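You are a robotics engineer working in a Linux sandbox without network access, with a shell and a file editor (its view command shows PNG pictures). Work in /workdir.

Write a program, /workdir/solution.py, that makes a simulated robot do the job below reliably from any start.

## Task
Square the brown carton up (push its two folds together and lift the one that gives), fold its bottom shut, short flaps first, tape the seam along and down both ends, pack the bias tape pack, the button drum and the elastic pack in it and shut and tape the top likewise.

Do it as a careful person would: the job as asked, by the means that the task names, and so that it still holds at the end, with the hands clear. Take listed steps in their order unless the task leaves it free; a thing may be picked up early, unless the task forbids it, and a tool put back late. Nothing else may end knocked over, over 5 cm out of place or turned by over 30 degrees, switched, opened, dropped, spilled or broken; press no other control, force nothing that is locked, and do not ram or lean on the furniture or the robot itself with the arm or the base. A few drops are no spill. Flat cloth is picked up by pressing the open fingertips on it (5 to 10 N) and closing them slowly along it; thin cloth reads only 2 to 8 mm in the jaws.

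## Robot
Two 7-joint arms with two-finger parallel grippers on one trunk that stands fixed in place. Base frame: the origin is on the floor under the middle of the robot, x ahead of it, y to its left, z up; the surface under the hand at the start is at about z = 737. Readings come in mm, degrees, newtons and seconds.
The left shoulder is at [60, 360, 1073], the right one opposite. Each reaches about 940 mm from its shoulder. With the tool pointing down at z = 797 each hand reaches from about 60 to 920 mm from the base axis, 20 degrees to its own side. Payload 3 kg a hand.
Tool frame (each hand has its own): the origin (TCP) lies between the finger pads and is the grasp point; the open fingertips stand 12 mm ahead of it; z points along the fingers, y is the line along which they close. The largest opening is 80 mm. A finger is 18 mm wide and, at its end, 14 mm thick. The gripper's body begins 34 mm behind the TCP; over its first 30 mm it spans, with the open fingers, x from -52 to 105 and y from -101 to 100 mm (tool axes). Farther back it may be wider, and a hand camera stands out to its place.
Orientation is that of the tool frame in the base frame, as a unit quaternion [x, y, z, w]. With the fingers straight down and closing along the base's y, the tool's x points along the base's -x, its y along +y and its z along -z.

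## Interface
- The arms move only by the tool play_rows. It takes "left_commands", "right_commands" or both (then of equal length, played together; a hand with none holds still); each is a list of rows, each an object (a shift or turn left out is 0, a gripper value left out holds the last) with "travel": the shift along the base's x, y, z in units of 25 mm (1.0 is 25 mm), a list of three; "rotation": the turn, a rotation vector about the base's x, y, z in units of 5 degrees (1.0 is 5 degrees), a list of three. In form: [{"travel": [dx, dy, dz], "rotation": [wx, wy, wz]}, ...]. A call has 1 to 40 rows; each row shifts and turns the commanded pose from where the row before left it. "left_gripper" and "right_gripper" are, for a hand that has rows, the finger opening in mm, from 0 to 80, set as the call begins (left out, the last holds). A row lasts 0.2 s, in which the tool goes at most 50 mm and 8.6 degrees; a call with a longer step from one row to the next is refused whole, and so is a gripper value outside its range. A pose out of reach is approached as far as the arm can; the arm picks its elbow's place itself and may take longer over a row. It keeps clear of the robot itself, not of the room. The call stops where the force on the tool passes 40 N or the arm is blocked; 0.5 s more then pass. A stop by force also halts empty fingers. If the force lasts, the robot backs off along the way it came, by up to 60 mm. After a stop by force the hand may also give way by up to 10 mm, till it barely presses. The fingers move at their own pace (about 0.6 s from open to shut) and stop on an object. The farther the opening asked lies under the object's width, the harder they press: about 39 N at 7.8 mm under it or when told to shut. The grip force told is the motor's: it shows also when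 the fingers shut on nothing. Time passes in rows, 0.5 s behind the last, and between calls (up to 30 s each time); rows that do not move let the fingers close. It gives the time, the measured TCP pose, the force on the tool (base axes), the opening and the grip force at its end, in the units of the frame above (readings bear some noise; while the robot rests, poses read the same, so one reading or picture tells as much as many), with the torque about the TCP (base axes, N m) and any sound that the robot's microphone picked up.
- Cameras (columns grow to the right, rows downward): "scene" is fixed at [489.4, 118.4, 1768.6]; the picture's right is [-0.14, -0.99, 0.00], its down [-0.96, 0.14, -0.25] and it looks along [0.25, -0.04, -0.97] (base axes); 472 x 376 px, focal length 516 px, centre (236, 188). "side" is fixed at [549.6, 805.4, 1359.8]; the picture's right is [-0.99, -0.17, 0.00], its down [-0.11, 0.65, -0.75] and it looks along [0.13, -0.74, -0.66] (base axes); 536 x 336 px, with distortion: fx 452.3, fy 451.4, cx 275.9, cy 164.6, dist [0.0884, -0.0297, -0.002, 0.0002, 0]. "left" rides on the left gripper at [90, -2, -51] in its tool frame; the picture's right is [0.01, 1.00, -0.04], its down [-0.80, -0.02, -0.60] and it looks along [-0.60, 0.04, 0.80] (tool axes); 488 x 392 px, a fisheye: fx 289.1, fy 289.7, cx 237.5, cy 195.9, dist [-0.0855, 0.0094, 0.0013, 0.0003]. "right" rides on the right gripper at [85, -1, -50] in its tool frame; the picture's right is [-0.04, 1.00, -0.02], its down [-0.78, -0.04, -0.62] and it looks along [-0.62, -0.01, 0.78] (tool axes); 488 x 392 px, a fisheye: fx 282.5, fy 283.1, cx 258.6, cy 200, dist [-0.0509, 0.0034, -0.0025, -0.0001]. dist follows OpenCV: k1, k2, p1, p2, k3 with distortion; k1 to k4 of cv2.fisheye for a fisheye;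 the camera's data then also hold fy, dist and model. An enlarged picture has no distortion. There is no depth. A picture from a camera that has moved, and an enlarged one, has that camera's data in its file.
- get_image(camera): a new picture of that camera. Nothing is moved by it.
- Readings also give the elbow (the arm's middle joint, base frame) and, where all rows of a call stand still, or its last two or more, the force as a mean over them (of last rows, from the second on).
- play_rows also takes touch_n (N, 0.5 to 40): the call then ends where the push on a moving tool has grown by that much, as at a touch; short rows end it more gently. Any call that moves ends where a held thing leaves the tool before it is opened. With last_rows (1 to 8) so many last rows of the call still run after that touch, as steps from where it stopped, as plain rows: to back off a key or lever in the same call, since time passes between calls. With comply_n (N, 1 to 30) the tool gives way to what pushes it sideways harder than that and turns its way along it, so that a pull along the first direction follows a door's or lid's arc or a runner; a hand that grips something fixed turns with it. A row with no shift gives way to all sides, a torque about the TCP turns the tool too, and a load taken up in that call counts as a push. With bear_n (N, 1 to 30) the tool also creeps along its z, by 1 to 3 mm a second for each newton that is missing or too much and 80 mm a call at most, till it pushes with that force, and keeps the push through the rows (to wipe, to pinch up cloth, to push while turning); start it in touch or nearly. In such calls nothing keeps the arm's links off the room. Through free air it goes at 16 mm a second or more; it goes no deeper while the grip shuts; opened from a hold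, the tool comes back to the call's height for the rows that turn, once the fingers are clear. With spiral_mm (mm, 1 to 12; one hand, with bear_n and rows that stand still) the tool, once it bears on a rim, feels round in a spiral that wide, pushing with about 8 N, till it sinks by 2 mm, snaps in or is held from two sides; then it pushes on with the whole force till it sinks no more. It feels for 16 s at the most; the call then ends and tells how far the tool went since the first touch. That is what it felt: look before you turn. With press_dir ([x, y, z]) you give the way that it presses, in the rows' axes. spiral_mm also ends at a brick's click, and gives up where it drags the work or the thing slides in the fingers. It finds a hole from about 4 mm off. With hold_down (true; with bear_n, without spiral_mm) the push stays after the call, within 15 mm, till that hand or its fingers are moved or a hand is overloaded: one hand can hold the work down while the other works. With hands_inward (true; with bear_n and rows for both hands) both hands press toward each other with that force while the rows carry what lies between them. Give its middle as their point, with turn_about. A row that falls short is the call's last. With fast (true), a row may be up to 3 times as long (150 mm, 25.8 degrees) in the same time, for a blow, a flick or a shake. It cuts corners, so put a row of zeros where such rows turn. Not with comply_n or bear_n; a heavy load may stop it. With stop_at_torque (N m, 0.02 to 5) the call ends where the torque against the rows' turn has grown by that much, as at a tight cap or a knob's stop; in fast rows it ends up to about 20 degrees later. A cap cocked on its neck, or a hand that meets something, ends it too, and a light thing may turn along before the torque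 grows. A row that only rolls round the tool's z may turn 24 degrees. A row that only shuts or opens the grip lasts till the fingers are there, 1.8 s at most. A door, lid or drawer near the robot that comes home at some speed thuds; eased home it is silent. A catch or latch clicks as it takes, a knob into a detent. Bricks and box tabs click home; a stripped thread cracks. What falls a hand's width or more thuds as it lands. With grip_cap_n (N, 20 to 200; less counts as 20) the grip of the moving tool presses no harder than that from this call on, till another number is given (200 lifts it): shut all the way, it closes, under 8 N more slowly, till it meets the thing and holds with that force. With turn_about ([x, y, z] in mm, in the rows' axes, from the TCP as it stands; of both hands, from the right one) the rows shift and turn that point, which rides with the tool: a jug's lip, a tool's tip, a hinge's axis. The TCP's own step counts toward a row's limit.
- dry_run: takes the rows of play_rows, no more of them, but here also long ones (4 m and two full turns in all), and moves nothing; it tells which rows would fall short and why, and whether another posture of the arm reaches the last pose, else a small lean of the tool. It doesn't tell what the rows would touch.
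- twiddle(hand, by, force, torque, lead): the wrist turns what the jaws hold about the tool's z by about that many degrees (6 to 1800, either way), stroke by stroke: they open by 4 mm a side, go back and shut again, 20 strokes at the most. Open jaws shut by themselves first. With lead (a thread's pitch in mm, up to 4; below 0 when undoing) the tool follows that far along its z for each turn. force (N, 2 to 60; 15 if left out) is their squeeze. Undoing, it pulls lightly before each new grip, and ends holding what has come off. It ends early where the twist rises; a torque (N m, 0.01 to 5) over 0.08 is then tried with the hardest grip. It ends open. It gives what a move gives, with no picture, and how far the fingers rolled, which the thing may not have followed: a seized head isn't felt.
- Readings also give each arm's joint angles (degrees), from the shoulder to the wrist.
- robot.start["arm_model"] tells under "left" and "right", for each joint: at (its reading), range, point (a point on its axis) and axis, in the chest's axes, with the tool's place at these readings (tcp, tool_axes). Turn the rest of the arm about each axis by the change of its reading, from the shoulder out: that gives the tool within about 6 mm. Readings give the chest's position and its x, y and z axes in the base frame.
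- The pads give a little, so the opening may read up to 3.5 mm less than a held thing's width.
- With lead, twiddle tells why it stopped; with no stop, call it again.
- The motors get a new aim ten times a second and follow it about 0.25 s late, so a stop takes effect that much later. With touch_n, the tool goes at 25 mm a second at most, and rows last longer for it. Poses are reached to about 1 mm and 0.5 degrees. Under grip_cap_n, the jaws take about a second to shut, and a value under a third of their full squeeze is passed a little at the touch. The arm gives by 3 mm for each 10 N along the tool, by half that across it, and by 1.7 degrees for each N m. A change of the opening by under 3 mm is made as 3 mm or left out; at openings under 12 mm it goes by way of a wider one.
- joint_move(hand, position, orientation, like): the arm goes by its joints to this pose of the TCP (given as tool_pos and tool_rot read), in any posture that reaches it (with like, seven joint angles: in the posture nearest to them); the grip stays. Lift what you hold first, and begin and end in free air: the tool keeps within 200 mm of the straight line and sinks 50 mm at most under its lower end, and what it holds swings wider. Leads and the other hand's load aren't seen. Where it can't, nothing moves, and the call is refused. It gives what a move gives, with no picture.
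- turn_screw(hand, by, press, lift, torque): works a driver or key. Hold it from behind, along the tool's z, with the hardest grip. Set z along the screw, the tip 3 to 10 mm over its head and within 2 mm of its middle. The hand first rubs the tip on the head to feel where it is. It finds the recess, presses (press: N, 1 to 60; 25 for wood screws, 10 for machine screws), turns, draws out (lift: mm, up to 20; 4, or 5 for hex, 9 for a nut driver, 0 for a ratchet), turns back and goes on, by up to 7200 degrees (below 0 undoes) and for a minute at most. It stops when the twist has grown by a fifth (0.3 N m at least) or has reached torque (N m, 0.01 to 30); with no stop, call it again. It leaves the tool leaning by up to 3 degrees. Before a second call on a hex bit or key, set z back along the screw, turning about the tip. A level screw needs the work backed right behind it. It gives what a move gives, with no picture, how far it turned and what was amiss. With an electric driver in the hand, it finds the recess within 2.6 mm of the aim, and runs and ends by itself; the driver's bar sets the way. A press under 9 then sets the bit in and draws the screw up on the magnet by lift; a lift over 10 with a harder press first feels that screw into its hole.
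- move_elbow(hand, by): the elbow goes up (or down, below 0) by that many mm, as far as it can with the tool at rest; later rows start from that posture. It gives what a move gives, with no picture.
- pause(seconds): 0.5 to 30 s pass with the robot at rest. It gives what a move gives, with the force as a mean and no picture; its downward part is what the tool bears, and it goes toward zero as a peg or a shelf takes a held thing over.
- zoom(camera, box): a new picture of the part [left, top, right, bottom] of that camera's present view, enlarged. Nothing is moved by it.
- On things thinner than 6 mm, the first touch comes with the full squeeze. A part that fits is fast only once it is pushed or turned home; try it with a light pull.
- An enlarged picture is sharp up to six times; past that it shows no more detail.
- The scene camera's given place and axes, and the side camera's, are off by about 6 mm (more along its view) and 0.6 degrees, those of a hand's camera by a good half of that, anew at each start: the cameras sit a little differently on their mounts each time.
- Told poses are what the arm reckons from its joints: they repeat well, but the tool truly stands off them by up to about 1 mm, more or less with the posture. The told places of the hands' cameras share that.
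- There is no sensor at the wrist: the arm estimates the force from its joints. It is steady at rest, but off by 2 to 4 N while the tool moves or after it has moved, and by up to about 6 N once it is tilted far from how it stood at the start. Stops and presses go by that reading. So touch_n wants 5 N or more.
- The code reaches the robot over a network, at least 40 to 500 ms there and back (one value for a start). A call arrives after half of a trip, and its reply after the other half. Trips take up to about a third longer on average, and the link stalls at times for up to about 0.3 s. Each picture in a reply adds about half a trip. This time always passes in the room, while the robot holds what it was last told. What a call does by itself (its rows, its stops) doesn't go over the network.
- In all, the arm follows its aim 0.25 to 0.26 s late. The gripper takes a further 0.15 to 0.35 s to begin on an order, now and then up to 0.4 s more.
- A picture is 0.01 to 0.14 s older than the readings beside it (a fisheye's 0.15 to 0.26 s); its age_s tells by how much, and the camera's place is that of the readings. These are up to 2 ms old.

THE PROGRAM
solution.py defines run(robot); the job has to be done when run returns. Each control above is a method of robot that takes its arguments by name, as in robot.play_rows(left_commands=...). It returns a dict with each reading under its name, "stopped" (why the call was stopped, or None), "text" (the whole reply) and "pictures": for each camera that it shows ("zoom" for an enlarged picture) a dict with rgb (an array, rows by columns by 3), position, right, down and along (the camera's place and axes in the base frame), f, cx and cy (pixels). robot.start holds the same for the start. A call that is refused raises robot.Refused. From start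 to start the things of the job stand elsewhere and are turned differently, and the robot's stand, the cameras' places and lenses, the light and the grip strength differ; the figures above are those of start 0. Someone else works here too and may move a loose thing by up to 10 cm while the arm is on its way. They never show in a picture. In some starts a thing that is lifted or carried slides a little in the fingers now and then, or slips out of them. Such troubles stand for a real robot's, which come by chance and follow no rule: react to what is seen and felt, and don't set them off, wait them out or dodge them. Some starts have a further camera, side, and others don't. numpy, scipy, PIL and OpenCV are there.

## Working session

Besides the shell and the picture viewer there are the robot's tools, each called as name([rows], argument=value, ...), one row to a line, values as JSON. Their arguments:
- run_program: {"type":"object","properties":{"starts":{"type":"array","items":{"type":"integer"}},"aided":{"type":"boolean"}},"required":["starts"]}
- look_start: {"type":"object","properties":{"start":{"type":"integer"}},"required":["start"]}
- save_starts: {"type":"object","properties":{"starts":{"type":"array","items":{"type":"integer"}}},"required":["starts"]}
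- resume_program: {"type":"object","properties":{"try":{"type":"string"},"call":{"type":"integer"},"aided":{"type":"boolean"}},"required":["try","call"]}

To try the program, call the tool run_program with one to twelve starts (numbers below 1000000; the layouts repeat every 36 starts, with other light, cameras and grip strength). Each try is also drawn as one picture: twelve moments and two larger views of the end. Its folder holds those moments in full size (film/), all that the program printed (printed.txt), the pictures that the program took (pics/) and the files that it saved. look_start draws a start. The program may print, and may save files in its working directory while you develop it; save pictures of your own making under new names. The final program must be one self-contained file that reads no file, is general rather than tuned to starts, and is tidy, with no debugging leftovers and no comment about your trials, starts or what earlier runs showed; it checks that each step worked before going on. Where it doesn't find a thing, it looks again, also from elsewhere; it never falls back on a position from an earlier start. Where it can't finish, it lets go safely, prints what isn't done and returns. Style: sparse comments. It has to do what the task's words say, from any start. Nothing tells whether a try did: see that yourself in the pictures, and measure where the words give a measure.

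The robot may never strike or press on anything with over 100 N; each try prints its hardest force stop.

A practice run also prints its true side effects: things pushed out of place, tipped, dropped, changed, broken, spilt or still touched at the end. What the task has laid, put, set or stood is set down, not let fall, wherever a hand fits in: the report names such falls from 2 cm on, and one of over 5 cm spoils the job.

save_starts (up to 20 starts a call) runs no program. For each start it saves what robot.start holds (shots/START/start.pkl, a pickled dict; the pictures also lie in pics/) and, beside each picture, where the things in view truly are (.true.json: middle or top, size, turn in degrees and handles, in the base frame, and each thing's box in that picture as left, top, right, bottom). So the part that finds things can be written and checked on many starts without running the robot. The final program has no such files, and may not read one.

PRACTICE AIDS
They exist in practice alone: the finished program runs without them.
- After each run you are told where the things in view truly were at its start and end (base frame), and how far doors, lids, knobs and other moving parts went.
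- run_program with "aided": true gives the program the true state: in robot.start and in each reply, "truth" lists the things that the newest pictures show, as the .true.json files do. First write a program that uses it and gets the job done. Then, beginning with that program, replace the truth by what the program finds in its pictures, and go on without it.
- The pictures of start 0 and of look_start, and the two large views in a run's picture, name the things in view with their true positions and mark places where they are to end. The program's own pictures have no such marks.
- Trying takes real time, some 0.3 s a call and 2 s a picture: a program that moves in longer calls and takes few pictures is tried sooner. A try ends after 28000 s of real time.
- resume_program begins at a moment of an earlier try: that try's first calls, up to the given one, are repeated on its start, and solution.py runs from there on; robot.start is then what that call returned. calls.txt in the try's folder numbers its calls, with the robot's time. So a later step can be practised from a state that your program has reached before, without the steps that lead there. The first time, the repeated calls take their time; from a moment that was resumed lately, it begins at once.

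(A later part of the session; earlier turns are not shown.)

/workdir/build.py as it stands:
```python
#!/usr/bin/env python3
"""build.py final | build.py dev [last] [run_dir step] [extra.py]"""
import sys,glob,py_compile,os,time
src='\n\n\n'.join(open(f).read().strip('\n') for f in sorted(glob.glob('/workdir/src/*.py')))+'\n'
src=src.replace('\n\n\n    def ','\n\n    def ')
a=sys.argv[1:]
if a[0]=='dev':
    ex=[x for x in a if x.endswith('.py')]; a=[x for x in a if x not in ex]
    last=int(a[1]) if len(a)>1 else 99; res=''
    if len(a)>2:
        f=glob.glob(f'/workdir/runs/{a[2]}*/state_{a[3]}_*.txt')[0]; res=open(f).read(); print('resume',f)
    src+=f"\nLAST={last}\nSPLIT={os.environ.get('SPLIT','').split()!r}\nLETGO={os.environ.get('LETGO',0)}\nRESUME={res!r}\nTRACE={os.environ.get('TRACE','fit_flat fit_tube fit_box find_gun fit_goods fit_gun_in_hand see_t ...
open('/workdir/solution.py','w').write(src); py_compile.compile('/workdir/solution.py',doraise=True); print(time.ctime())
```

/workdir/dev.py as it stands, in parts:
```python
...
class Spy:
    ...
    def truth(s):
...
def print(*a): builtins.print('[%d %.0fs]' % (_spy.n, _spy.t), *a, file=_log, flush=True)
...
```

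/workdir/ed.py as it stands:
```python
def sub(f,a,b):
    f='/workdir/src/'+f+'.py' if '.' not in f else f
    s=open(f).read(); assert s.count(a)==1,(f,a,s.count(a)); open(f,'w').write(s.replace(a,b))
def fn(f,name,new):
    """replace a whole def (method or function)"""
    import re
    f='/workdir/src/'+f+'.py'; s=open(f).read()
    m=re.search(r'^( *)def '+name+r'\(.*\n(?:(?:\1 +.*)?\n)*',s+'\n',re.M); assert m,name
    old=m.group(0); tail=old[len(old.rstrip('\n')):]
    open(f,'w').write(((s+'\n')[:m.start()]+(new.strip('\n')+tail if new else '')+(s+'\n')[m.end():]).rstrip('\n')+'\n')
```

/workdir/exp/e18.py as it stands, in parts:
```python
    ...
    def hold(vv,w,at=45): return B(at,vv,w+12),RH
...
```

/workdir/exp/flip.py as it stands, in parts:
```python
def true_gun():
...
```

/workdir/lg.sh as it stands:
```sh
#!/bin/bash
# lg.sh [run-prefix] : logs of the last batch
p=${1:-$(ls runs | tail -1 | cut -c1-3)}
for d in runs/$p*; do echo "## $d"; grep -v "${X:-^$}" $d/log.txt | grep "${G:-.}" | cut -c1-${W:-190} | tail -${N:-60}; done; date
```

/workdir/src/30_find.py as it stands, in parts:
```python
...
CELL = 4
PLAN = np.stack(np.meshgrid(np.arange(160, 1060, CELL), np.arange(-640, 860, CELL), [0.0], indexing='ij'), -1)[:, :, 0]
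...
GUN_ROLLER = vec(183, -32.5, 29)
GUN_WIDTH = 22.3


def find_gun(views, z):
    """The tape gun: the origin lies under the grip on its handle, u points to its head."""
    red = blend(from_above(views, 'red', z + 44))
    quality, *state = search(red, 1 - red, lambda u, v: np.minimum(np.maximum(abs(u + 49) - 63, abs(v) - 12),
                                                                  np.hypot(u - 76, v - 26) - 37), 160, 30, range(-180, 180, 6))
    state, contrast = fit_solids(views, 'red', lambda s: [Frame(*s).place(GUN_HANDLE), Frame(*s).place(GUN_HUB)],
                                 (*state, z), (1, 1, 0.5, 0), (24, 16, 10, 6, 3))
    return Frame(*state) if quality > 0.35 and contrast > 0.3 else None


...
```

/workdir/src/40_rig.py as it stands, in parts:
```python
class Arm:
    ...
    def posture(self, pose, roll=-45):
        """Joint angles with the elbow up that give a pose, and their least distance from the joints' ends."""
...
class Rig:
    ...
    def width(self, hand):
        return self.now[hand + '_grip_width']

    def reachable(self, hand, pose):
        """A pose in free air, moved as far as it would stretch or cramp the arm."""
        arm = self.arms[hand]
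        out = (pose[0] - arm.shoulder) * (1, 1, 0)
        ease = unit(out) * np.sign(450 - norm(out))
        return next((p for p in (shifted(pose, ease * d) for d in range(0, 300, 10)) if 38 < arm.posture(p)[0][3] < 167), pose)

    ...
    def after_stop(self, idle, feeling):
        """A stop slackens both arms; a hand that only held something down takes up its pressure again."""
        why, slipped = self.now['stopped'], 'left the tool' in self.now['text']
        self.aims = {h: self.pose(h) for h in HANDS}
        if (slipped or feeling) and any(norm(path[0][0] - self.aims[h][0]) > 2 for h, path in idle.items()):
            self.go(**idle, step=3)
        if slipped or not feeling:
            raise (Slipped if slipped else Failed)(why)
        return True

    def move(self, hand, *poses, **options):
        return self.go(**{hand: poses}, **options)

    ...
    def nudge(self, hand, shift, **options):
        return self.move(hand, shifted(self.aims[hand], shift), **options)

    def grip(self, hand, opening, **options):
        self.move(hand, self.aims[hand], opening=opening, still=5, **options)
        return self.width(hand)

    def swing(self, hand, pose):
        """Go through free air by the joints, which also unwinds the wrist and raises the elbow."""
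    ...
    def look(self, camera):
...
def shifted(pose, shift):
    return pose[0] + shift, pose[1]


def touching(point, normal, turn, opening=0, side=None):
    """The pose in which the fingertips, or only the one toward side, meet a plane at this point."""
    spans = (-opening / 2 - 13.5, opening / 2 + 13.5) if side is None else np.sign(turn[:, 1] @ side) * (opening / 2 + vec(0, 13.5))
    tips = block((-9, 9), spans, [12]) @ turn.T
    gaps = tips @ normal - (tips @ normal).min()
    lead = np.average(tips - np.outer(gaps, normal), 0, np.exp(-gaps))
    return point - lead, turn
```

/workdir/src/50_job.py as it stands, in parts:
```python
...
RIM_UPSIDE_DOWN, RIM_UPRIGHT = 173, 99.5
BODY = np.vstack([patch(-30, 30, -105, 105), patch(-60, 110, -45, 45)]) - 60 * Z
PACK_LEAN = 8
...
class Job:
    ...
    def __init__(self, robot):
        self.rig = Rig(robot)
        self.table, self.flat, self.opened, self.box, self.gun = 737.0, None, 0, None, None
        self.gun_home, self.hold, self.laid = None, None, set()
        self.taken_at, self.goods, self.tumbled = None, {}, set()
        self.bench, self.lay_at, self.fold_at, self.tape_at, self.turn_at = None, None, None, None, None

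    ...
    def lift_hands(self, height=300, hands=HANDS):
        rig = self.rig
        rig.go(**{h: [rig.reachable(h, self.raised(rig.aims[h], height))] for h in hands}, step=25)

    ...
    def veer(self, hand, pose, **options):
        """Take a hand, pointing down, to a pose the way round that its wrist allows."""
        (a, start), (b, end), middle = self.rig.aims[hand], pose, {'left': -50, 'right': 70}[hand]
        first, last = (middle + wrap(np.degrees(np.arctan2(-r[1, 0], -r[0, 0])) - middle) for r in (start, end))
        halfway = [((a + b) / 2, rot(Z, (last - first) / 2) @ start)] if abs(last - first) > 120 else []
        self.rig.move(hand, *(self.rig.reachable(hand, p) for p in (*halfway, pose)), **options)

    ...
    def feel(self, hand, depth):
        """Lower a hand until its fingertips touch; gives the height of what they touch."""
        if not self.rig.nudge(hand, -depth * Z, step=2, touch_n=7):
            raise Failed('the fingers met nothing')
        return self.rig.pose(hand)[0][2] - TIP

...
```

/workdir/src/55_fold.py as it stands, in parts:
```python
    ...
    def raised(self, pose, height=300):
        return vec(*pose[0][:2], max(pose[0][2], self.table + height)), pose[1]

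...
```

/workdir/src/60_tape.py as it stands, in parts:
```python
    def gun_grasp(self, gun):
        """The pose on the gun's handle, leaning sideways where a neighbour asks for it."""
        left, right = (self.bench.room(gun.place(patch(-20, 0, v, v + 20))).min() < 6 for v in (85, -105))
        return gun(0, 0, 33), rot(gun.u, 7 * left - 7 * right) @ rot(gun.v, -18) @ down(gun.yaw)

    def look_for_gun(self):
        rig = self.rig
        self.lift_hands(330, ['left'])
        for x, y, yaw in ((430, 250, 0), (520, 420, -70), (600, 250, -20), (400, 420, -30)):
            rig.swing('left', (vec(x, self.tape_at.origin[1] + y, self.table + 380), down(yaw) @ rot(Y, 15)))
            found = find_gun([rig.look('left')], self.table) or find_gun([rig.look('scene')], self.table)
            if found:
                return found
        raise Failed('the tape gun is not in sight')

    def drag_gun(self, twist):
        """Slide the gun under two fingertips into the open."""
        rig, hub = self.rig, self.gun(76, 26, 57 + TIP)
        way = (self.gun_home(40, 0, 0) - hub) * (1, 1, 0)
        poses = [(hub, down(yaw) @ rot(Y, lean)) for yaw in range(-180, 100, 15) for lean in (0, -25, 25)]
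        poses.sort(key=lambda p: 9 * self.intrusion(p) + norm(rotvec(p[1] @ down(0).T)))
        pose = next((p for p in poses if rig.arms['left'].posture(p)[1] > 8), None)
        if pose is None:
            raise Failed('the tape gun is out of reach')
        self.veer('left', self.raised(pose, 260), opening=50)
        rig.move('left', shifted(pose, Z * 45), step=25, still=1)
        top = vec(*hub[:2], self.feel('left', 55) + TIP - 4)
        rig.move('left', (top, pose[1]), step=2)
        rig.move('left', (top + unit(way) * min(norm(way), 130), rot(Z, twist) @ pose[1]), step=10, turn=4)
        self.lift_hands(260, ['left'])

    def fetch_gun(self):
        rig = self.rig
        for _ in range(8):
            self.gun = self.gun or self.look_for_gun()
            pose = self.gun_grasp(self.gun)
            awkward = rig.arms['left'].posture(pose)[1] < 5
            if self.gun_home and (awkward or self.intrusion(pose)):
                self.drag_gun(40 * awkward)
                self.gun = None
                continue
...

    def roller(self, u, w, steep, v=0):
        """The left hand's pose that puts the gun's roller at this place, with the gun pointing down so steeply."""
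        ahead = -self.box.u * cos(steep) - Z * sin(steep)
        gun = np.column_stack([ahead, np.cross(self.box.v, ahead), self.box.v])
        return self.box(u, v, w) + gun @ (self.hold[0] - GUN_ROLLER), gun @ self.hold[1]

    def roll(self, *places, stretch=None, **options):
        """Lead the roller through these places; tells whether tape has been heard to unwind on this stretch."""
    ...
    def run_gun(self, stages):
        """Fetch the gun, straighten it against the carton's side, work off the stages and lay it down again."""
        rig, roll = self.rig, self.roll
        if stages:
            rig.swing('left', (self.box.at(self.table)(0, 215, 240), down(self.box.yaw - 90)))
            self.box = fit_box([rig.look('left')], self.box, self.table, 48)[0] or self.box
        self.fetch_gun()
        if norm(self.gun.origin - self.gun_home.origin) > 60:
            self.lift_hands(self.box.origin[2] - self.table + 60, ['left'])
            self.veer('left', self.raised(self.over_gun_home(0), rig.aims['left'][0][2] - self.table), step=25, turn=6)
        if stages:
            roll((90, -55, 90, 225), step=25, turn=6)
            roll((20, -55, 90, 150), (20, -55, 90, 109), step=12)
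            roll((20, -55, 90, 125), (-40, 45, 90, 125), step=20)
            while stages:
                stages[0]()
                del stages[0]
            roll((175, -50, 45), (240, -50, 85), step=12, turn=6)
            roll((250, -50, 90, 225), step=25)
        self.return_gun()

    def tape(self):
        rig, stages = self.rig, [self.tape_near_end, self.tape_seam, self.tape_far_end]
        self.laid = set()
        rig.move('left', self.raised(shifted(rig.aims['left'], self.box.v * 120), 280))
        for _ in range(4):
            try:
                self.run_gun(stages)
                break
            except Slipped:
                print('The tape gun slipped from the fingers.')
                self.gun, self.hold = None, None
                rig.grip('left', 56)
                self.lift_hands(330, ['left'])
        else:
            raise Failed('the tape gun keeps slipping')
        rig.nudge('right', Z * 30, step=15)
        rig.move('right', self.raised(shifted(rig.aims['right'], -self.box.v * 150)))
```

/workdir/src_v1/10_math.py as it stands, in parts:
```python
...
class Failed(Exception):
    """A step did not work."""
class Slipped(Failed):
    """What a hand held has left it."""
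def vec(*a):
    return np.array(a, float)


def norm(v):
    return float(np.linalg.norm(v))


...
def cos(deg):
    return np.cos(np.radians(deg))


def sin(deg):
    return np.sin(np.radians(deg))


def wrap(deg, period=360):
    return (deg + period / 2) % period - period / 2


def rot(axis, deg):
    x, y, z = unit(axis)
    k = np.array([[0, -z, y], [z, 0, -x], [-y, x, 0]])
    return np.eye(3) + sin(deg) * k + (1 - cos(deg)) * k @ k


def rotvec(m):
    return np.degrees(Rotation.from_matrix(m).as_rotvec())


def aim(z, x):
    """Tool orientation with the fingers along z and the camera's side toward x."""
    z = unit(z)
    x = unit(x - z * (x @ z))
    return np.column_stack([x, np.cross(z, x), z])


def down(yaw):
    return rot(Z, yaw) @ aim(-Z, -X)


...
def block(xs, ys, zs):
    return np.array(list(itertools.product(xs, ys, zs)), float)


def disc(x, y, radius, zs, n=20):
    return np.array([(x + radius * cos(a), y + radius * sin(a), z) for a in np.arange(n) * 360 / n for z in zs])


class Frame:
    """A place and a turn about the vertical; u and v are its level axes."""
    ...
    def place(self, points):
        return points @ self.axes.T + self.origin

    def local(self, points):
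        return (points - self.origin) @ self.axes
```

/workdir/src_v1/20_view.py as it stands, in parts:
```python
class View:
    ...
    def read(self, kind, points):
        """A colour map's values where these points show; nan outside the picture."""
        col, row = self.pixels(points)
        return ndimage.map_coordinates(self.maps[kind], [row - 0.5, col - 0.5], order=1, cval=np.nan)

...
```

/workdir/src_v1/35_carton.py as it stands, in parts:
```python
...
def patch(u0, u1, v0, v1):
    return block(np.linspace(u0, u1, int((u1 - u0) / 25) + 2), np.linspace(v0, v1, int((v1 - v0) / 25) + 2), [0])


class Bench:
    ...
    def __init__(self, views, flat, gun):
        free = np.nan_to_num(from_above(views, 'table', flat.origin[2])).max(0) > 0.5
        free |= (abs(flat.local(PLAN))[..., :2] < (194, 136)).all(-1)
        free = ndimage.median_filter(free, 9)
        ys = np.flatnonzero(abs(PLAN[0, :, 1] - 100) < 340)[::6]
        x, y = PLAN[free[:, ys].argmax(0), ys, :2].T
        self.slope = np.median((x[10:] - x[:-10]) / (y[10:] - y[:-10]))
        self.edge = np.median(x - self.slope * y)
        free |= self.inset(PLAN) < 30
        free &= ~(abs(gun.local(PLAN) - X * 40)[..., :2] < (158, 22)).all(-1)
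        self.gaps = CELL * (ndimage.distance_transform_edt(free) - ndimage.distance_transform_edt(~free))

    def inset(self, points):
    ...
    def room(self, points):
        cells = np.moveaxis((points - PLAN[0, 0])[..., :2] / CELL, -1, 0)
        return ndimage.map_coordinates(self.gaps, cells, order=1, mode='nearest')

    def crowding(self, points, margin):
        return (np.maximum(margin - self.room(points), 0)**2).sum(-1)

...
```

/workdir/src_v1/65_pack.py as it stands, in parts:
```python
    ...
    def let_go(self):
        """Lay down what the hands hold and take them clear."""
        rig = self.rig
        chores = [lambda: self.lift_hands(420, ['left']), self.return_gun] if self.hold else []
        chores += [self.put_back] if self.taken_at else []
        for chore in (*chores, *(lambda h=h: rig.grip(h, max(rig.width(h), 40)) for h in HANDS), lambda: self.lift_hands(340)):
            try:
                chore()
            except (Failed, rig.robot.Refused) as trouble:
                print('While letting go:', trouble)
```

View /workdir/m.png

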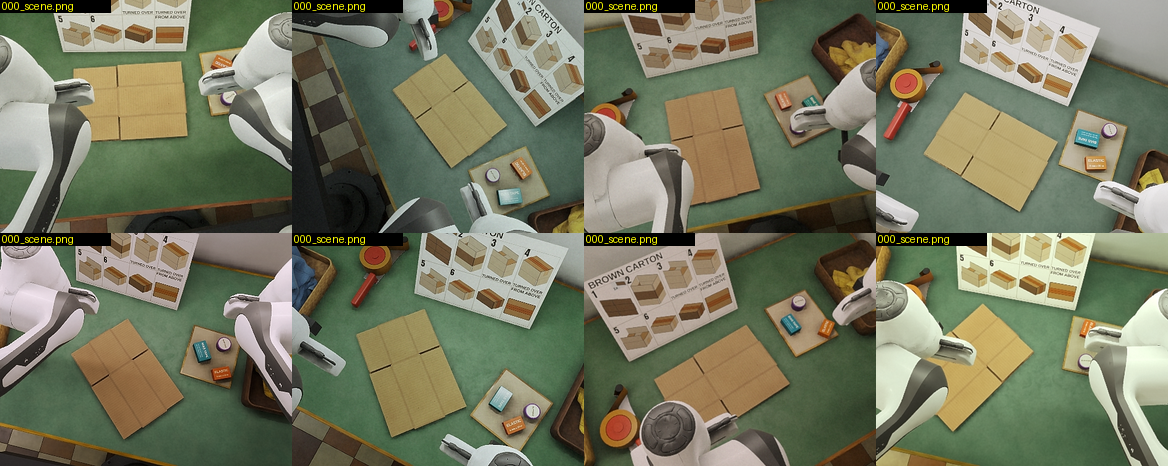

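```bash
cd /workdir; cat > /tmp/e.py <<'E'
from ed import *
sub('30_find','''def find_gun(views, z):
    """The tape gun: the origin lies under the grip on its handle, u points to its head."""
''','''class Gun(Frame):
    """The tape gun as it lies: the origin is on the table under the grip on its handle, u points to its head."""

    def __init__(self, x, y, yaw, z, rest='plate'):
        super().__init__(x, y, yaw, z)
        roll, pitch, self.height = GUN_RESTS[rest]
        self.rest, self.turn = rest, self.axes @ rot(Y, -pitch) @ rot(X, roll)

    def part(self, points):
        return (points - 29 * Z) @ self.turn.T + self.origin + self.height * Z


def find_gun(views, z, fallen=False):
''')
sub('30_find',"GUN_WIDTH = 22.3\n","GUN_WIDTH = 22.3\nGUN_RESTS = {'plate': (0, 0, 29), 'hub': (176, 3, 23), 'roller': (90, 7, 24), 'roll': (-90, 21, 50)}  # roll, pitch, height\n")
sub('30_find',"return Frame(*state) if quality > 0.35 and","return Gun(*state) if quality > 0.35 and")
sub('35_carton','''        free &= ~(abs(gun.local(PLAN) - X * 40)[..., :2] < (158, 22)).all(-1)
        self.gaps = CELL * (ndimage.distance_transform_edt(free) - ndimage.distance_transform_edt(~free))
''','''        self.free = ndimage.median_filter(free | (abs(gun.local(PLAN) - vec(40, 17, 0))[..., :2] < (165, 76)).all(-1), 9)
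        self.measure(free & ~(abs(gun.local(PLAN) - X * 40)[..., :2] < (158, 22)).all(-1))

    def measure(self, free):
        self.gaps = CELL * (ndimage.distance_transform_edt(free) - ndimage.distance_transform_edt(~free))
''')
sub('50_job',"BODY = np.vstack([patch(-30, 30, -105, 105), patch(-60, 110, -45, 45)]) - 60 * Z",
 "BODY = np.vstack([block((-22, 22), np.linspace(-103, 103, 7), (-34, -112)), block((-57, 65, 110), (-40, 0, 40), (-46, -100)),\n                  disc(0, 0, 52, (-150, -210), 8)])")
fn('50_job','intrusion','''
    def in_carton(self, points):
        return max(((124, 92) - abs(self.box.local(points))[:, :2]).min(1).max(), 0)

    def intrusion(self, pose):
        """How far a hand that is low over the table would reach into the standing carton."""
        return self.in_carton(pose[0] + BODY @ pose[1].T)
''')
sub('40_rig',"if (slipped or feeling) and any(","if any(")
s=open('src/60_tape.py').read()
i=s.index('    def roller(self')
open('src/58_gun.py','w').write('''    def gun_grasp(self, gun):
        """The pose on the gun's handle, leaning sideways where a neighbour asks for it."""
        left, right = (self.bench.room(gun.place(patch(-20, 0, v, v + 20))).min() < 6 for v in (85, -105))
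        return gun(0, 0, 33), rot(gun.u, 7 * left - 7 * right) @ rot(gun.v, -18) @ down(gun.yaw)

    def clash(self, pose):
        """How far a hand would reach into the carton, the table or what stands on it."""
        points = pose[0] + BODY @ pose[1].T
        height = points[:, 2] - self.table
        return max(self.in_carton(points), *np.minimum(6 - self.bench.room(points), 80 - height), *(6 - height))

    def clear_pose(self, poses):
        """The first of these poses that the left hand can take beside the lying gun."""
        def on_roll(pose):
            points = (pose[0] + BODY @ pose[1].T - self.gun.part(vec(76, 26, 29))) @ self.gun.turn
            return ((np.hypot(*points.T[:2]) < 62) & (abs(points[:, 2]) < 36)).any()

        return next((p for p in poses if not self.clash(p) and not on_roll(p) and self.rig.arms['left'].posture(p)[1] > 8), None)

    def look_for_gun(self):
        rig = self.rig
        self.lift_hands(380, ['left'])
        for x, y, yaw in ((430, 250, 0), (520, 420, -70), (600, 250, -20), (400, 420, -30)):
            rig.swing('left', (vec(x, self.tape_at.origin[1] + y, self.table + 380), down(yaw) @ rot(Y, 15)))
            found = find_gun([rig.look('left')], self.table, True) or find_gun([rig.look('scene')], self.table, True)
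            if found:
                return found
        raise Failed('the tape gun is not in sight')

    def gun_plan(self):
        """What to do next with the gun as it lies, and in which pose."""
        gun, pose = self.gun, self.gun_grasp(self.gun)
        if not self.fallen or gun.rest == 'plate' and not self.intrusion(pose) and self.rig.arms['left'].posture(pose)[1] > 5:
            return self.grip_gun, pose
        pose = self.clear_pose((gun.part(vec(-84, 0, 29)) + 3 * Z, rot(gun.u, cant) @ rot(gun.v, lean) @ down(gun.yaw + side))
                               for cant in (0, 12, -12) for lean in (-20, 0, 20) for side in (0, 180))
        if pose:
            return self.hoist_gun, pose
        pose = self.clear_pose(touching(gun.part(vec(u, 0, 29)) + 13 * Z, Z, down(yaw) @ rot(Y, lean))
                               for u in (-90, -50, -15) for lean in (0, -15, 15, 30) for yaw in sorted(range(-195, 100, 15), key=abs))
        if pose:
            return self.drag_gun, pose
        raise Failed('the tape gun is out of reach')

    def fetch_gun(self):
        rig = self.rig
        self.bench.measure(self.bench.free)
        for _ in range(10):
            self.gun = self.gun or self.look_for_gun()
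            _, pose = self.gun_plan()
            self.veer('left', self.raised(pose, rig.aims['left'][0][2] - self.table), opening=56)
            rig.move('left', shifted(pose, Z * 130))
            before, self.gun = self.gun, find_gun([rig.look('left')], self.table, self.fallen)
            if self.gun and norm(before.origin - self.gun.origin) < 20:
                act, fine = self.gun_plan()
                self.veer('left', shifted(fine, Z * 130))
                act(fine)
                if self.hold:
                    return
                self.gun = None
        raise Failed('the tape gun could not be picked up')

    def reach_handle(self, pose):
        self.rig.move('left', shifted(pose, Z * 45), step=25, still=1)
        return not self.rig.move('left', pose, step=5, touch_n=12) or self.rig.pose('left')[0][2] < pose[0][2] + 5

    def grip_gun(self, pose):
        rig = self.rig
        if self.reach_handle(pose):
            rig.grip('left', 30)
            rig.nudge('left', self.gun.u * 18, step=4)
            if 17 < rig.grip('left', 0, grip_cap_n=200) < 27:
                self.gun_home, self.hold = self.gun_home or self.gun, (vec(12, 0, 33), rot(Y, -17) @ down(0))
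            else:
                rig.grip('left', 56)
        rig.move('left', shifted(pose, Z * 100), step=20)

    def drag_gun(self, pose):
        """Slide the gun under the fingertips into the open."""
        rig, box = self.rig, self.box
        u, v, w = box.local(pose[0])
        rig.move('left', shifted(pose, Z * 25), opening=0, step=20, still=2)
        self.feel('left', 50)
        rig.nudge('left', -Z * 2)
        rig.nudge('left', box(np.clip(u, -170, 200), v + np.clip(225 - v, -120, 120), w) - pose[0], step=10)

    def hoist_gun(self, pose):
        """Lift the gun by the end of its handle, so that it hangs, and lay it down the right way up."""
        rig, gun = self.rig, self.gun
        if self.reach_handle(pose) and rig.grip('left', 0, grip_cap_n=20) > 15:
            rig.move('left', shifted(pose, gun.u * 30 + Z * 120), rig.reachable('left', shifted(pose, gun.u * 110 + Z * 290)), step=20)
            self.lay_gun(pose[1][:, 1] @ gun.turn)
        else:
            rig.grip('left', 56)

    def lay_gun(self, across):
        """Lower the hanging gun onto its head and draw it out flat; across is the jaws' line in the gun's axes."""
        rig, box = self.rig, self.box
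        tip = 45 * np.sign(across[2])
        ways = [(180 * (across[1] < 0), 0)] if abs(across[1]) > 0.7 else [(0, tip), (180, -tip)]

        def arc(spot, side, tilt, angle=0):
            turn = rot(spot.u, tilt * (angle == 0)) @ rot(spot.v, -0.4 * angle) @ down(spot.yaw + side)
            return spot(185 - 275 * cos(angle), 0, 33 + abs(tilt) / 2 + 270 * sin(angle)), turn

        def cost(choice):
            foot = choice[0].place(patch(-110, 195, -50, 85))
            clash = self.clash(arc(*choice)) + self.intrusion(self.gun_grasp(choice[0])) + self.in_carton(foot)
            return self.bench.crowding(foot, 15) + 100 * clash + norm(box.local(choice[0].origin)[:2] - (60, 260))

        spots = [Frame(*s, self.table) for s in block(range(480, 701, 30), box.origin[1] + np.arange(200, 441, 20), (-15, 0, 15, 30))]
        spot, side, tilt = min(((spot, *way) for spot in spots for way in ways), key=cost)
        pos, turn = self.raised(rig.aims['left'], 380)
        level = aim(-Z, np.cross(Z, turn[:, 1]))
        self.veer('left', (pos, turn), step=25)
        self.veer('left', (pos + box.v * max(220 - box.local(pos)[1], 0), level), step=25, turn=6)
        self.veer('left', self.raised(arc(spot, side, tilt, 65), 380), step=25, turn=6)
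        rig.move('left', *(arc(spot, side, tilt, angle) for angle in (65, 40, 20, 1, 0)), step=15, turn=5, grip_cap_n=20)
        rig.grip('left', 50)
        rig.nudge('left', -45 * rig.aims['left'][1][:, 2], step=15)

    def check_hold(self):
        """The handle has to show behind the fingers, and not ahead of them."""
        (pos, turn), view = self.rig.pose('left'), self.rig.look('left')
        behind, ahead = (view.read('red', (block(us, (-4, 0, 4), [44]) - self.hold[0]) @ self.hold[1] @ turn.T + pos).mean()
                         for us in (range(-50, -9, 8), (34, 38, 42)))
        if behind < ahead + 0.2:
            raise Slipped('the tape gun has slid in the fingers')

    def over_gun_home(self, height):
        return shifted(self.gun_grasp(self.gun_home), self.gun_home.u * 12 + Z * height)

    def return_gun(self):
        rig = self.rig
        rig.move('left', self.over_gun_home(100), self.over_gun_home(25), step=25, turn=6, still=1)
        rig.move('left', self.over_gun_home(-4), step=3, touch_n=9)
        if rig.width('left') < 15:
            raise Slipped('the hand is empty')
        rig.grip('left', 56)
        self.gun, self.hold, self.fallen = self.gun_home, None, False
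        self.lift_hands(hands=['left'])

    def give_up_gun(self):
        """After a mishap: lay the gun down if it is still in the fingers, and go clear."""
        held, self.gun, self.hold, self.fallen = self.hold, None, None, True
        if held and self.rig.grip('left', 0) > 15:
            self.lay_gun(Y)
        self.rig.grip('left', 56)
        self.lift_hands(380, ['left'])
''')
open('src/60_tape.py','w').write(s[i:])
sub('50_job',"self.gun_home, self.hold, self.laid = None, None, set()","self.gun_home, self.hold, self.fallen, self.laid = None, None, False, set()")
sub('60_tape','''            roll((20, -55, 90, 150), (20, -55, 90, 109), step=12)
            roll((20, -55, 90, 125), (-40, 45, 90, 125), step=20)
            while stages:
''','''            self.check_hold()
            roll((20, -55, 90, 150), (20, -55, 90, 109), step=12)
            roll((20, -55, 90, 125), (-40, 45, 90, 125), step=20)
            while stages:
                self.check_hold()
''')
sub('60_tape','''            roll((250, -50, 90, 225), step=25)
''','''            roll((250, -50, 90, 225), step=25)
            self.check_hold()
''')
sub('60_tape','''        for _ in range(4):
            try:
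                self.run_gun(stages)
                break
            except Slipped:
                print('The tape gun slipped from the fingers.')
                self.gun, self.hold = None, None
                rig.grip('left', 56)
                self.lift_hands(330, ['left'])
        else:
            raise Failed('the tape gun keeps slipping')
''','''        for attempt in range(5):
            try:
                if attempt:
                    self.give_up_gun()
                self.run_gun(stages)
                break
            except Failed as trouble:
                print('Taping stopped:', trouble)
        else:
            raise Failed('the seam could not be taped' if stages else 'the tape gun could not be put back')
''')
sub('65_pack',"[lambda: self.lift_hands(420, ['left']), self.return_gun] if self.hold","[self.give_up_gun] if self.hold")
E
PYTHONPATH=$PYTHONPATH:. python3 /tmp/e.py
sed -n '/^def true_gun/,/^    return/p' exp/flip.py > exp/tg.py
cat > exp/drop.py <<'E'

USE_TRUTH = True
_data = []
_fg = find_gun
def _true_rest():
    p, R, a = true_gun()
    if abs(a[1]) > 90: a = wrap(vec(a[0] + 180, 180 - a[1], a[2] + 180))
    return p, R, a, min(GUN_RESTS, key=lambda k: abs(wrap(GUN_RESTS[k][0] - a[2])))
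def find_gun(views, z, fallen=False):
    if not fallen: return _fg(views, z)
    p, R, a, rest = _true_rest()
    _data.append(('red tape gun' in _spy.fresh, z, p, R, a, [v.pic for v in views], [v.tone for v in views], [v.eye for v in views])); pickle.dump(_data, open('gun.pkl', 'wb'))
    if not USE_TRUTH:
        g = _fg(views, z, fallen)
        if not g or g.rest != rest or norm((g.origin - p)[:2]) > 12: print('VISION', g and (g.state, g.rest), 'true', p, a, 'red tape gun' in _spy.fresh)
        return g
    return Gun(*p[:2], a[0], z, rest) if 'red tape gun' in _spy.fresh else None
def _wrapm(name):
    f = getattr(Job, name)
    def g(self, *a):
        p, R, an, rest = _true_rest(); print('ACT', name, self.box.local(p)[:2].round(), round(p[2] - self.table), an.round(), rest); return f(self, *a)
    setattr(Job, name, g)
for _n in ('drag_gun', 'hoist_gun', 'grip_gun'): _wrapm(_n)
def extra(job):
    rig = job.rig; rnd = np.random.default_rng(int(job.table * 1000))
    rig.move('left', job.raised(shifted(rig.aims['left'], job.box.v * 120), 280))
    job.fetch_gun()
    for k in range(4):
        job.lift_hands(200, ['left']); job.veer('left', job.over_gun_home(170)); rig.move('left', job.over_gun_home(100))
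        path = [job.over_gun_home(100)] + [job.roller(*p) for p in ((90, -55, 90, 225), (20, -55, 90, 150), (20, -55, 90, 120), (-40, 45, 90, 125), (-160, 45, 88))]
        s = rnd.choice([rnd.uniform(.4, 1), rnd.uniform(.6, 2), rnd.uniform(1, 4.4)]); i = int(s); f = s - i
        a, b = path[i], path[i + 1]
        end = a[0] + (b[0] - a[0]) * f, Rotation.from_rotvec(np.radians(rotvec(b[1] @ a[1].T) * f)).as_matrix() @ a[1]
        rig.move('left', *path[1:i + 1], end, step=25, turn=6); job.check_hold(); rig.grip('left', 27); print('DROP at %.2f' % s)
        for attempt in range(3):
            try:
                job.give_up_gun(); job.fetch_gun(); break
            except Failed as e: print('STOPPED', e, [f.name for f in traceback.extract_tb(e.__traceback__)][1:], _true_rest()[::2])
        else: return
        print('RECOVERED', _spy.truth())
E
TRACE=none ./build.py dev 6 exp/tg.py exp/drop.py
```

```text
Mon Jan  4 16:53:01 2027
```

run_program(starts=[41,44,47,53], aided=true)

```text
start 41: the program ran to its end; ended at 299 s after 170 calls; force stops 0; side effects: post carton back bottom is still touched; post carton front bottom is still touched; picture: runs/083_start41/film.png
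truly, at the start (base frame, mm): brown carton middle [665.0, 221.0, 743.0], turned -74.0 degrees; bias tape pack middle [756.0, -217.0, 767.0], turned -15.0 degrees; brown carton inside top [622.0, 208.0, 819.0], turned -74.0 degrees; button drum middle [733.0, -135.0, 766.0], turned -81.0 degrees; elastic pack middle [833.0, -148.0, 766.0], turned 102.0 degrees; brown carton left bottom flap middle [574.0, 231.0, 749.0], turned to 0.0 degrees (shut 90.0, open 0.0); brown carton front bottom flap middle [580.0, 196.0, 743.0], turned to 0.0 degrees (shut 90.0, open 0.0); brown carton left wall middle [655.0, 254.0, 749.0], turned to 2.0 degrees (shut 90.0, open 0.0); order board middle [777.0, -177.0, 746.0], turned -89.0 degrees; brown carton right bottom flap middle [634.0, 19.0, 745.0], turned to -0.0 degrees (shut 90.0, open 0.0); brown carton back bottom flap middle [621.0, 52.0, 752.0], turned to 0.0 degrees (shut 90.0, open 0.0); brown carton left top flap middle [737.0, 278.0, 749.0], turned to 0.0 degrees (shut 90.0, open 0.0)
truly, at the end (base frame, mm): brown carton middle [567.0, 29.0, 867.0], turned 15.0 degrees; bias tape pack middle [756.0, -217.0, 767.0], turned -15.0 degrees; brown carton inside top [548.0, 104.0, 912.0], turned 15.0 degrees; button drum middle [733.0, -135.0, 766.0], turned -81.0 degrees; elastic pack middle [833.0, -148.0, 766.0], turned 102.0 degrees; brown carton right bottom flap middle [622.0, 125.0, 914.0], turned to 89.7 degrees (shut 90.0, open 0.0); brown carton back bottom flap middle [544.0, 143.0, 918.0], turned to 89.7 degrees (shut 90.0, open 0.0); brown carton front bottom flap middle [558.0, 66.0, 918.0], turned to 90.0 degrees (shut 90.0, open 0.0); brown carton right wall middle [659.0, 133.0, 867.0], turned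 to 87.4 degrees (shut 90.0, open 0.0); brown carton back wall middle [535.0, 180.0, 867.0], turned to 92.6 degrees (shut 90.0, open 0.0); brown carton left bottom flap middle [480.0, 84.0, 914.0], turned to 89.7 degrees (shut 90.0, open 0.0); brown carton right top flap middle [659.0, 133.0, 782.0], turned to -0.0 degrees (shut 90.0, open 0.0); brown carton left wall middle [443.0, 76.0, 867.0], turned to 87.4 degrees (shut 90.0, open 0.0); brown carton back top flap middle [535.0, 178.0, 779.0], turned to 3.1 degrees (shut 90.0, open 0.0); brown carton front top flap middle [568.0, 28.0, 779.0], turned to -1.8 degrees (shut 90.0, open 0.0); brown carton left top flap middle [443.0, 76.0, 782.0], turned to 0.0 degrees (shut 90.0, open 0.0)
truly, parts that move: brown carton left bottom flap turns from 90 (shut) to 0 (open) degrees: 0 at the start, 0 to 99.6 on the way, 89.7 at the end; brown carton front bottom flap turns from 90 (shut) to 0 (open) degrees: 0 at the start, -0.5 to 90.3 on the way, 90 at the end; brown carton left wall turns from 90 (shut) to 0 (open) degrees: 2 at the start, 2 to 91.8 on the way, 87.4 at the end; brown carton right bottom flap turns from 90 (shut) to 0 (open) degrees: -0 at the start, -0.1 to 90.3 on the way, 89.7 at the end; brown carton back bottom flap turns from 90 (shut) to 0 (open) degrees: 0 at the start, 0 to 90.3 on the way, 89.7 at the end; brown carton left top flap turns from 90 (shut) to 0 (open) degrees: 0 at the start, 0 to 0 on the way, 0 at the end; brown carton back wall turns from 90 (shut) to 0 (open) degrees: 178 at the start, 88.2 to 178 on the way, 92.6 at the end; brown carton front top flap turns from 90 (shut) to 0 (open) degrees: 0 at the start, -2.5 to 3.6 on the way, -1.8 at the end

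start 44: the program ran to its end; ended at 349 s after 181 calls; force stops 0; side effects: post carton back bottom is still touched; post carton front bottom is still touched; picture: runs/083_start44/film.png
truly, at the start (base frame, mm): bias tape pack middle [611.0, -93.0, 761.0], turned -155.0 degrees; brown carton inside top [593.0, 324.0, 814.0], turned -173.0 degrees; button drum middle [545.0, -29.0, 762.0], turned -135.0 degrees; elastic pack middle [642.0, 4.0, 760.0], turned 15.0 degrees; brown carton back bottom flap middle [439.0, 349.0, 746.0], turned to 0.0 degrees (shut 90.0, open 0.0); brown carton right bottom flap middle [404.0, 340.0, 739.0], turned to -0.0 degrees (shut 90.0, open 0.0); brown carton front bottom flap middle [587.0, 367.0, 737.0], turned to 0.0 degrees (shut 90.0, open 0.0); order board middle [609.0, -54.0, 741.0], turned -71.0 degrees; red tape gun middle [594.0, 606.0, 764.0], turned -13.0 degrees; brown carton left bottom flap middle [623.0, 368.0, 743.0], turned to 0.0 degrees (shut 90.0, open 0.0); brown carton back wall middle [450.0, 261.0, 746.0], turned to 178.0 degrees (shut 90.0, open 0.0); brown carton left wall middle [633.0, 284.0, 743.0], turned to 2.0 degrees (shut 90.0, open 0.0); brown carton back top flap middle [461.0, 172.0, 746.0], turned to 0.0 degrees (shut 90.0, open 0.0); brown carton front top flap middle [610.0, 191.0, 737.0], turned to 0.0 degrees (shut 90.0, open 0.0); brown carton left top flap middle [644.0, 199.0, 743.0], turned to 0.0 degrees (shut 90.0, open 0.0); small yellow t-shirt middle [749.0, -293.0, 787.0], its own corners (two of the hem, then the upper outer ends) [[790.0, -360.0, 756.0], [749.0, -300.0, 756.0], [813.0, -203.0, 756.0], [707.0, -377.0, 756.0]], the middle of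 its top edge [730.0, -208.0, 760.0], 20% lying open
truly, at the end (base frame, mm): brown carton middle [557.0, 79.0, 862.0], turned 15.0 degrees; bias tape pack middle [617.0, -94.0, 761.0], turned -157.0 degrees; brown carton inside top [537.0, 153.0, 906.0], turned 15.0 degrees; button drum middle [554.0, -29.0, 762.0], turned -136.0 degrees; elastic pack middle [652.0, 2.0, 760.0], turned 13.0 degrees; brown carton right bottom flap middle [611.0, 175.0, 908.0], turned to 90.0 degrees (shut 90.0, open 0.0); brown carton back bottom flap middle [534.0, 192.0, 912.0], turned to 90.3 degrees (shut 90.0, open 0.0); brown carton front bottom flap middle [547.0, 116.0, 912.0], turned to 90.3 degrees (shut 90.0, open 0.0); brown carton right wall middle [648.0, 183.0, 862.0], turned to 87.4 degrees (shut 90.0, open 0.0); brown carton back wall middle [524.0, 229.0, 862.0], turned to 92.6 degrees (shut 90.0, open 0.0); brown carton left bottom flap middle [470.0, 133.0, 908.0], turned to 90.0 degrees (shut 90.0, open 0.0); brown carton right top flap middle [649.0, 183.0, 777.0], turned to -0.1 degrees (shut 90.0, open 0.0); brown carton left wall middle [432.0, 125.0, 862.0], turned to 87.4 degrees (shut 90.0, open 0.0); brown carton back top flap middle [524.0, 227.0, 773.0], turned to 3.6 degrees (shut 90.0, open 0.0); brown carton front top flap middle [557.0, 78.0, 773.0], turned to -1.7 degrees (shut 90.0, open 0.0); brown carton left top flap middle [432.0, 125.0, 777.0], turned to 0.0 degrees (shut 90.0, open 0.0)
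truly, parts that move: brown carton back bottom flap turns from 90 (shut) to 0 (open) degrees: 0 at the start, 0 to 90.3 on the way, 90.3 at the end; brown carton right bottom flap turns from 90 (shut) to 0 (open) degrees: -0 at the start, -0 to 91.1 on the way, 90 at the end; brown carton front bottom flap turns from 90 (shut) to 0 (open) degrees: 0 at the start, -0.4 to 90.3 on the way, 90.3 at the end; brown carton left bottom flap turns from 90 (shut) to 0 (open) degrees: 0 at the start, 0 to 99.8 on the way, 90 at the end; brown carton back wall turns from 90 (shut) to 0 (open) degrees: 178 at the start, 89.5 to 178 on the way, 92.6 at the end; brown carton left wall turns from 90 (shut) to 0 (open) degrees: 2 at the start, 2 to 90.5 on the way, 87.4 at the end; brown carton back top flap turns from 90 (shut) to 0 (open) degrees: 0 at the start, -0.8 to 4.3 on the way, 3.6 at the end; brown carton front top flap turns from 90 (shut) to 0 (open) degrees: 0 at the start, -2.5 to 2.9 on the way, -1.7 at the end

start 47: the program ran to its end; ended at 533 s after 272 calls; force stops 0; side effects: post carton back bottom is still touched; post carton front bottom is still touched; picture: runs/083_start47/film.png
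truly, at the start (base frame, mm): brown carton middle [683.0, 298.0, 747.0], turned -94.0 degrees; bias tape pack middle [836.0, -50.0, 772.0], turned 100.0 degrees; brown carton inside top [638.0, 301.0, 823.0], turned -94.0 degrees; button drum middle [892.0, -105.0, 773.0], turned 38.0 degrees; elastic pack middle [774.0, -104.0, 771.0], turned -64.0 degrees; brown carton left bottom flap middle [601.0, 339.0, 753.0], turned to 0.0 degrees (shut 90.0, open 0.0); brown carton front bottom flap middle [594.0, 304.0, 747.0], turned to 0.0 degrees (shut 90.0, open 0.0); small yellow t-shirt middle [725.0, -335.0, 798.0], its own corners (two of the hem, then the upper outer ends) [[731.0, -414.0, 767.0], [721.0, -342.0, 767.0], [823.0, -285.0, 767.0], [649.0, -390.0, 767.0]], the middle of its top edge [748.0, -251.0, 771.0], 21% lying open
truly, at the end (base frame, mm): brown carton middle [567.0, 32.0, 871.0], turned 14.0 degrees; bias tape pack middle [836.0, -50.0, 772.0], turned 100.0 degrees; brown carton inside top [547.0, 106.0, 916.0], turned 14.0 degrees; button drum middle [892.0, -105.0, 773.0], turned 38.0 degrees; elastic pack middle [774.0, -104.0, 771.0], turned -64.0 degrees; brown carton right bottom flap middle [621.0, 127.0, 918.0], turned to 90.0 degrees (shut 90.0, open 0.0); brown carton back bottom flap middle [544.0, 145.0, 922.0], turned to 90.3 degrees (shut 90.0, open 0.0); brown carton front bottom flap middle [557.0, 69.0, 922.0], turned to 90.3 degrees (shut 90.0, open 0.0); brown carton right wall middle [659.0, 135.0, 871.0], turned to 87.6 degrees (shut 90.0, open 0.0); brown carton back wall middle [534.0, 182.0, 871.0], turned to 92.4 degrees (shut 90.0, open 0.0); brown carton left bottom flap middle [479.0, 87.0, 918.0], turned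 to 90.0 degrees (shut 90.0, open 0.0); brown carton right top flap middle [659.0, 135.0, 786.0], turned to 0.2 degrees (shut 90.0, open 0.0); brown carton left wall middle [442.0, 79.0, 871.0], turned to 87.6 degrees (shut 90.0, open 0.0); brown carton back top flap middle [534.0, 181.0, 783.0], turned to 1.7 degrees (shut 90.0, open 0.0); brown carton front top flap middle [567.0, 32.0, 783.0], turned to 0.1 degrees (shut 90.0, open 0.0); brown carton left top flap middle [442.0, 79.0, 786.0], turned to 0.0 degrees (shut 90.0, open 0.0)
truly, parts that move: brown carton left bottom flap turns from 90 (shut) to 0 (open) degrees: 0 at the start, 0 to 99.8 on the way, 90 at the end; brown carton front bottom flap turns from 90 (shut) to 0 (open) degrees: 0 at the start, -0.5 to 90.3 on the way, 90.3 at the end; brown carton left wall turns from 90 (shut) to 0 (open) degrees: 2 at the start, 2 to 91.4 on the way, 87.6 at the end; brown carton back wall turns from 90 (shut) to 0 (open) degrees: 178 at the start, 88.6 to 178 on the way, 92.4 at the end; brown carton right bottom flap turns from 90 (shut) to 0 (open) degrees: -0 at the start, -0 to 90.8 on the way, 90 at the end; brown carton left top flap turns from 90 (shut) to 0 (open) degrees: 0 at the start, 0 to 0 on the way, 0 at the end; brown carton back top flap turns from 90 (shut) to 0 (open) degrees: 0 at the start, -0.8 to 4.6 on the way, 1.7 at the end; brown carton back bottom flap turns from 90 (shut) to 0 (open) degrees: 0 at the start, 0 to 90.3 on the way, 90.3 at the end

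start 53: the program ran to its end; ended at 327 s after 181 calls; force stops 0; side effects: post carton back bottom is still touched; post carton front bottom is still touched; picture: runs/083_start53/film.png
truly, at the start (base frame, mm): bias tape pack middle [488.0, -80.0, 771.0], turned -99.0 degrees; brown carton inside top [616.0, 246.0, 823.0], turned 151.0 degrees; button drum middle [594.0, -51.0, 772.0], turned 168.0 degrees; elastic pack middle [559.0, -133.0, 770.0], turned -100.0 degrees; small yellow t-shirt middle [556.0, -359.0, 796.0], its own corners (two of the hem, then the upper outer ends) [[546.0, -438.0, 766.0], [551.0, -366.0, 766.0], [662.0, -329.0, 766.0], [470.0, -400.0, 766.0]], the middle of its top edge [593.0, -281.0, 770.0], 21% lying open; order board middle [536.0, -91.0, 750.0], turned 168.0 degrees; brown carton back bottom flap middle [507.0, 358.0, 756.0], turned to 0.0 degrees (shut 90.0, open 0.0); dark willow basket middle [565.0, -364.0, 782.0], turned -10.0 degrees; brown carton back wall middle [463.0, 281.0, 756.0], turned to 178.0 degrees (shut 90.0, open 0.0); brown carton front bottom flap middle [638.0, 285.0, 747.0], turned to 0.0 degrees (shut 90.0, open 0.0); red tape gun middle [710.0, 502.0, 774.0], turned -3.0 degrees; brown carton left bottom flap middle [666.0, 264.0, 753.0], turned to 0.0 degrees (shut 90.0, open 0.0); brown carton left wall middle [625.0, 190.0, 753.0], turned to 2.0 degrees (shut 90.0, open 0.0); brown carton back top flap middle [420.0, 203.0, 756.0], turned to 0.0 degrees (shut 90.0, open 0.0); brown carton right top flap middle [391.0, 224.0, 749.0], turned to -0.0 degrees (shut 90.0, open 0.0); brown carton left top flap middle [583.0, 116.0, 753.0], turned to 0.0 degrees (shut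 90.0, open 0.0)
truly, at the end (base frame, mm): brown carton middle [555.0, 89.0, 871.0], turned 15.0 degrees; bias tape pack middle [505.0, -93.0, 771.0], turned -109.0 degrees; brown carton inside top [535.0, 164.0, 916.0], turned 15.0 degrees; button drum middle [614.0, -81.0, 772.0], turned 158.0 degrees; elastic pack middle [567.0, -158.0, 770.0], turned -109.0 degrees; brown carton right bottom flap middle [609.0, 185.0, 918.0], turned to 89.7 degrees (shut 90.0, open 0.0); brown carton back bottom flap middle [532.0, 203.0, 922.0], turned to 90.0 degrees (shut 90.0, open 0.0); brown carton front bottom flap middle [545.0, 126.0, 922.0], turned to 90.0 degrees (shut 90.0, open 0.0); brown carton right wall middle [647.0, 193.0, 871.0], turned to 87.4 degrees (shut 90.0, open 0.0); brown carton back wall middle [522.0, 239.0, 871.0], turned to 92.6 degrees (shut 90.0, open 0.0); brown carton left bottom flap middle [468.0, 144.0, 918.0], turned to 89.7 degrees (shut 90.0, open 0.0); brown carton right top flap middle [647.0, 193.0, 786.0], turned to -0.0 degrees (shut 90.0, open 0.0); brown carton left wall middle [430.0, 136.0, 871.0], turned to 87.4 degrees (shut 90.0, open 0.0); brown carton back top flap middle [523.0, 237.0, 783.0], turned to 3.7 degrees (shut 90.0, open 0.0); brown carton front top flap middle [555.0, 88.0, 783.0], turned to -1.7 degrees (shut 90.0, open 0.0); brown carton left top flap middle [431.0, 136.0, 786.0], turned to 0.3 degrees (shut 90.0, open 0.0)
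truly, parts that move: brown carton back bottom flap turns from 90 (shut) to 0 (open) degrees: 0 at the start, -0.3 to 90.3 on the way, 90 at the end; brown carton back wall turns from 90 (shut) to 0 (open) degrees: 178 at the start, 89.1 to 178 on the way, 92.6 at the end; brown carton front bottom flap turns from 90 (shut) to 0 (open) degrees: 0 at the start, -0.2 to 90.1 on the way, 90 at the end; brown carton left bottom flap turns from 90 (shut) to 0 (open) degrees: 0 at the start, 0 to 99.4 on the way, 89.7 at the end; brown carton left wall turns from 90 (shut) to 0 (open) degrees: 2 at the start, 2 to 90.9 on the way, 87.4 at the end; brown carton back top flap turns from 90 (shut) to 0 (open) degrees: 0 at the start, -1.8 to 4.4 on the way, 3.7 at the end; brown carton right top flap turns from 90 (shut) to 0 (open) degrees: -0 at the start, -0.1 to -0 on the way, -0 at the end; brown carton left top flap turns from 90 (shut) to 0 (open) degrees: 0 at the start, 0 to 0.4 on the way, 0.3 at the end
```

```bash
cd /workdir; X='done [0-4]\|heard: thud' W=170 ./lg.sh
```

```text
## runs/083_start41
[93 207s] done 5 fold the long bottom flaps W87 B[90 90 90 90] T[0 -0 -2 4] box 550,105,867 y15 t90 
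[99 215s] ACT grip_gun [270. 302.] 29 [24. -0. -0.] plate
[112 238s] DROP at 0.70
[132 260s] STOPPED the tape gun is not in sight ['fetch_gun', 'look_for_gun'] (array([601.7, 366.9, 997. ]), array([ 54.1,  60.9, -36. ]))
[151 279s] STOPPED the tape gun is not in sight ['fetch_gun', 'look_for_gun'] (array([601.7, 366.9, 997. ]), array([ 54.1,  60.9, -36. ]))
[170 298s] STOPPED the tape gun is not in sight ['fetch_gun', 'look_for_gun'] (array([601.7, 366.9, 997. ]), array([ 54.1,  60.9, -36. ]))
[170 298s] END real 524 s
## runs/083_start44
[104 242s] done 5 fold the long bottom flaps W87 B[90 90 90 90] T[0 -0 -2 4] box 540,154,862 y15 t90 
[110 250s] ACT grip_gun [122. 432.] 29 [-13.   0.  -0.] plate
[123 277s] DROP at 1.04
[143 302s] STOPPED the tape gun is not in sight ['fetch_gun', 'look_for_gun'] (array([ 534.9,  378.7, 1042.1]), array([ -74.9,   85.9, -176.8]))
[162 325s] STOPPED the tape gun is not in sight ['fetch_gun', 'look_for_gun'] (array([ 534.9,  378.7, 1042.1]), array([ -74.9,   85.9, -176.8]))
[181 348s] STOPPED the tape gun is not in sight ['fetch_gun', 'look_for_gun'] (array([ 534.9,  378.7, 1042.1]), array([ -74.9,   85.9, -176.8]))
[181 348s] END real 601 s
## runs/083_start47
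[92 226s] done 5 fold the long bottom flaps W87 B[90 90 90 90] T[0 -0 -3 4] box 547,106,871 y15 t90 
[98 237s] ACT grip_gun [224. 397.] 29 [ 2. -0. -0.] plate
[111 266s] DROP at 2.14
[123 285s] ACT drag_gun [-27. 145.] 50 [ 12. -21. -90.] roll
[137 310s] ACT drag_gun [-25. 155.] 50 [  7. -21. -90.] roll
[151 334s] ACT drag_gun [-25. 158.] 50 [  5. -21. -90.] roll
[165 358s] ACT drag_gun [-24. 161.] 50 [  3. -21. -90.] roll
[179 382s] ACT drag_gun [-23. 164.] 50 [  1. -21. -90.] roll
[193 406s] ACT drag_gun [-18. 165.] 32 [ 0.  1. 90.] roller
[207 430s] ACT hoist_gun [-21. 169.] 50 [ -2. -21. -90.] roll
[234 484s] STOPPED the tape gun is not in sight ['fetch_gun', 'look_for_gun'] (array([530.4, 335.2, 774. ]), array([-36.8,   0. ,   0. ]))
[253 508s] STOPPED the tape gun is not in sight ['fetch_gun', 'look_for_gun'] (array([530.4, 335.2, 774. ]), array([-36.8,   0. ,   0. ]))
[272 532s] STOPPED the tape gun is not in sight ['fetch_gun', 'look_for_gun'] (array([530.4, 335.2, 774. ]), array([-36.8,   0. ,   0. ]))
[272 532s] END real 931 s
## runs/083_start53
[104 231s] done 5 fold the long bottom flaps W87 B[90 90 90 90] T[0 -0 -2 4] box 538,164,871 y15 t90 
[110 240s] ACT grip_gun [203. 284.] 29 [-4. -0.  0.] plate
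[123 264s] DROP at 0.91
[143 288s] STOPPED the tape gun is not in sight ['fetch_gun', 'look_for_gun'] (array([ 549.7,  399.1, 1036.6]), array([ 42. ,  80.9, -57.4]))
[162 307s] STOPPED the tape gun is not in sight ['fetch_gun', 'look_for_gun'] (array([ 549.7,  399.1, 1036.6]), array([ 42. ,  80.9, -57.4]))
[181 326s] STOPPED the tape gun is not in sight ['fetch_gun', 'look_for_gun'] (array([ 549.7,  399.1, 1036.6]), array([ 42. ,  80.9, -57.4]))
[181 326s] END real 591 s
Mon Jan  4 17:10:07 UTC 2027
```

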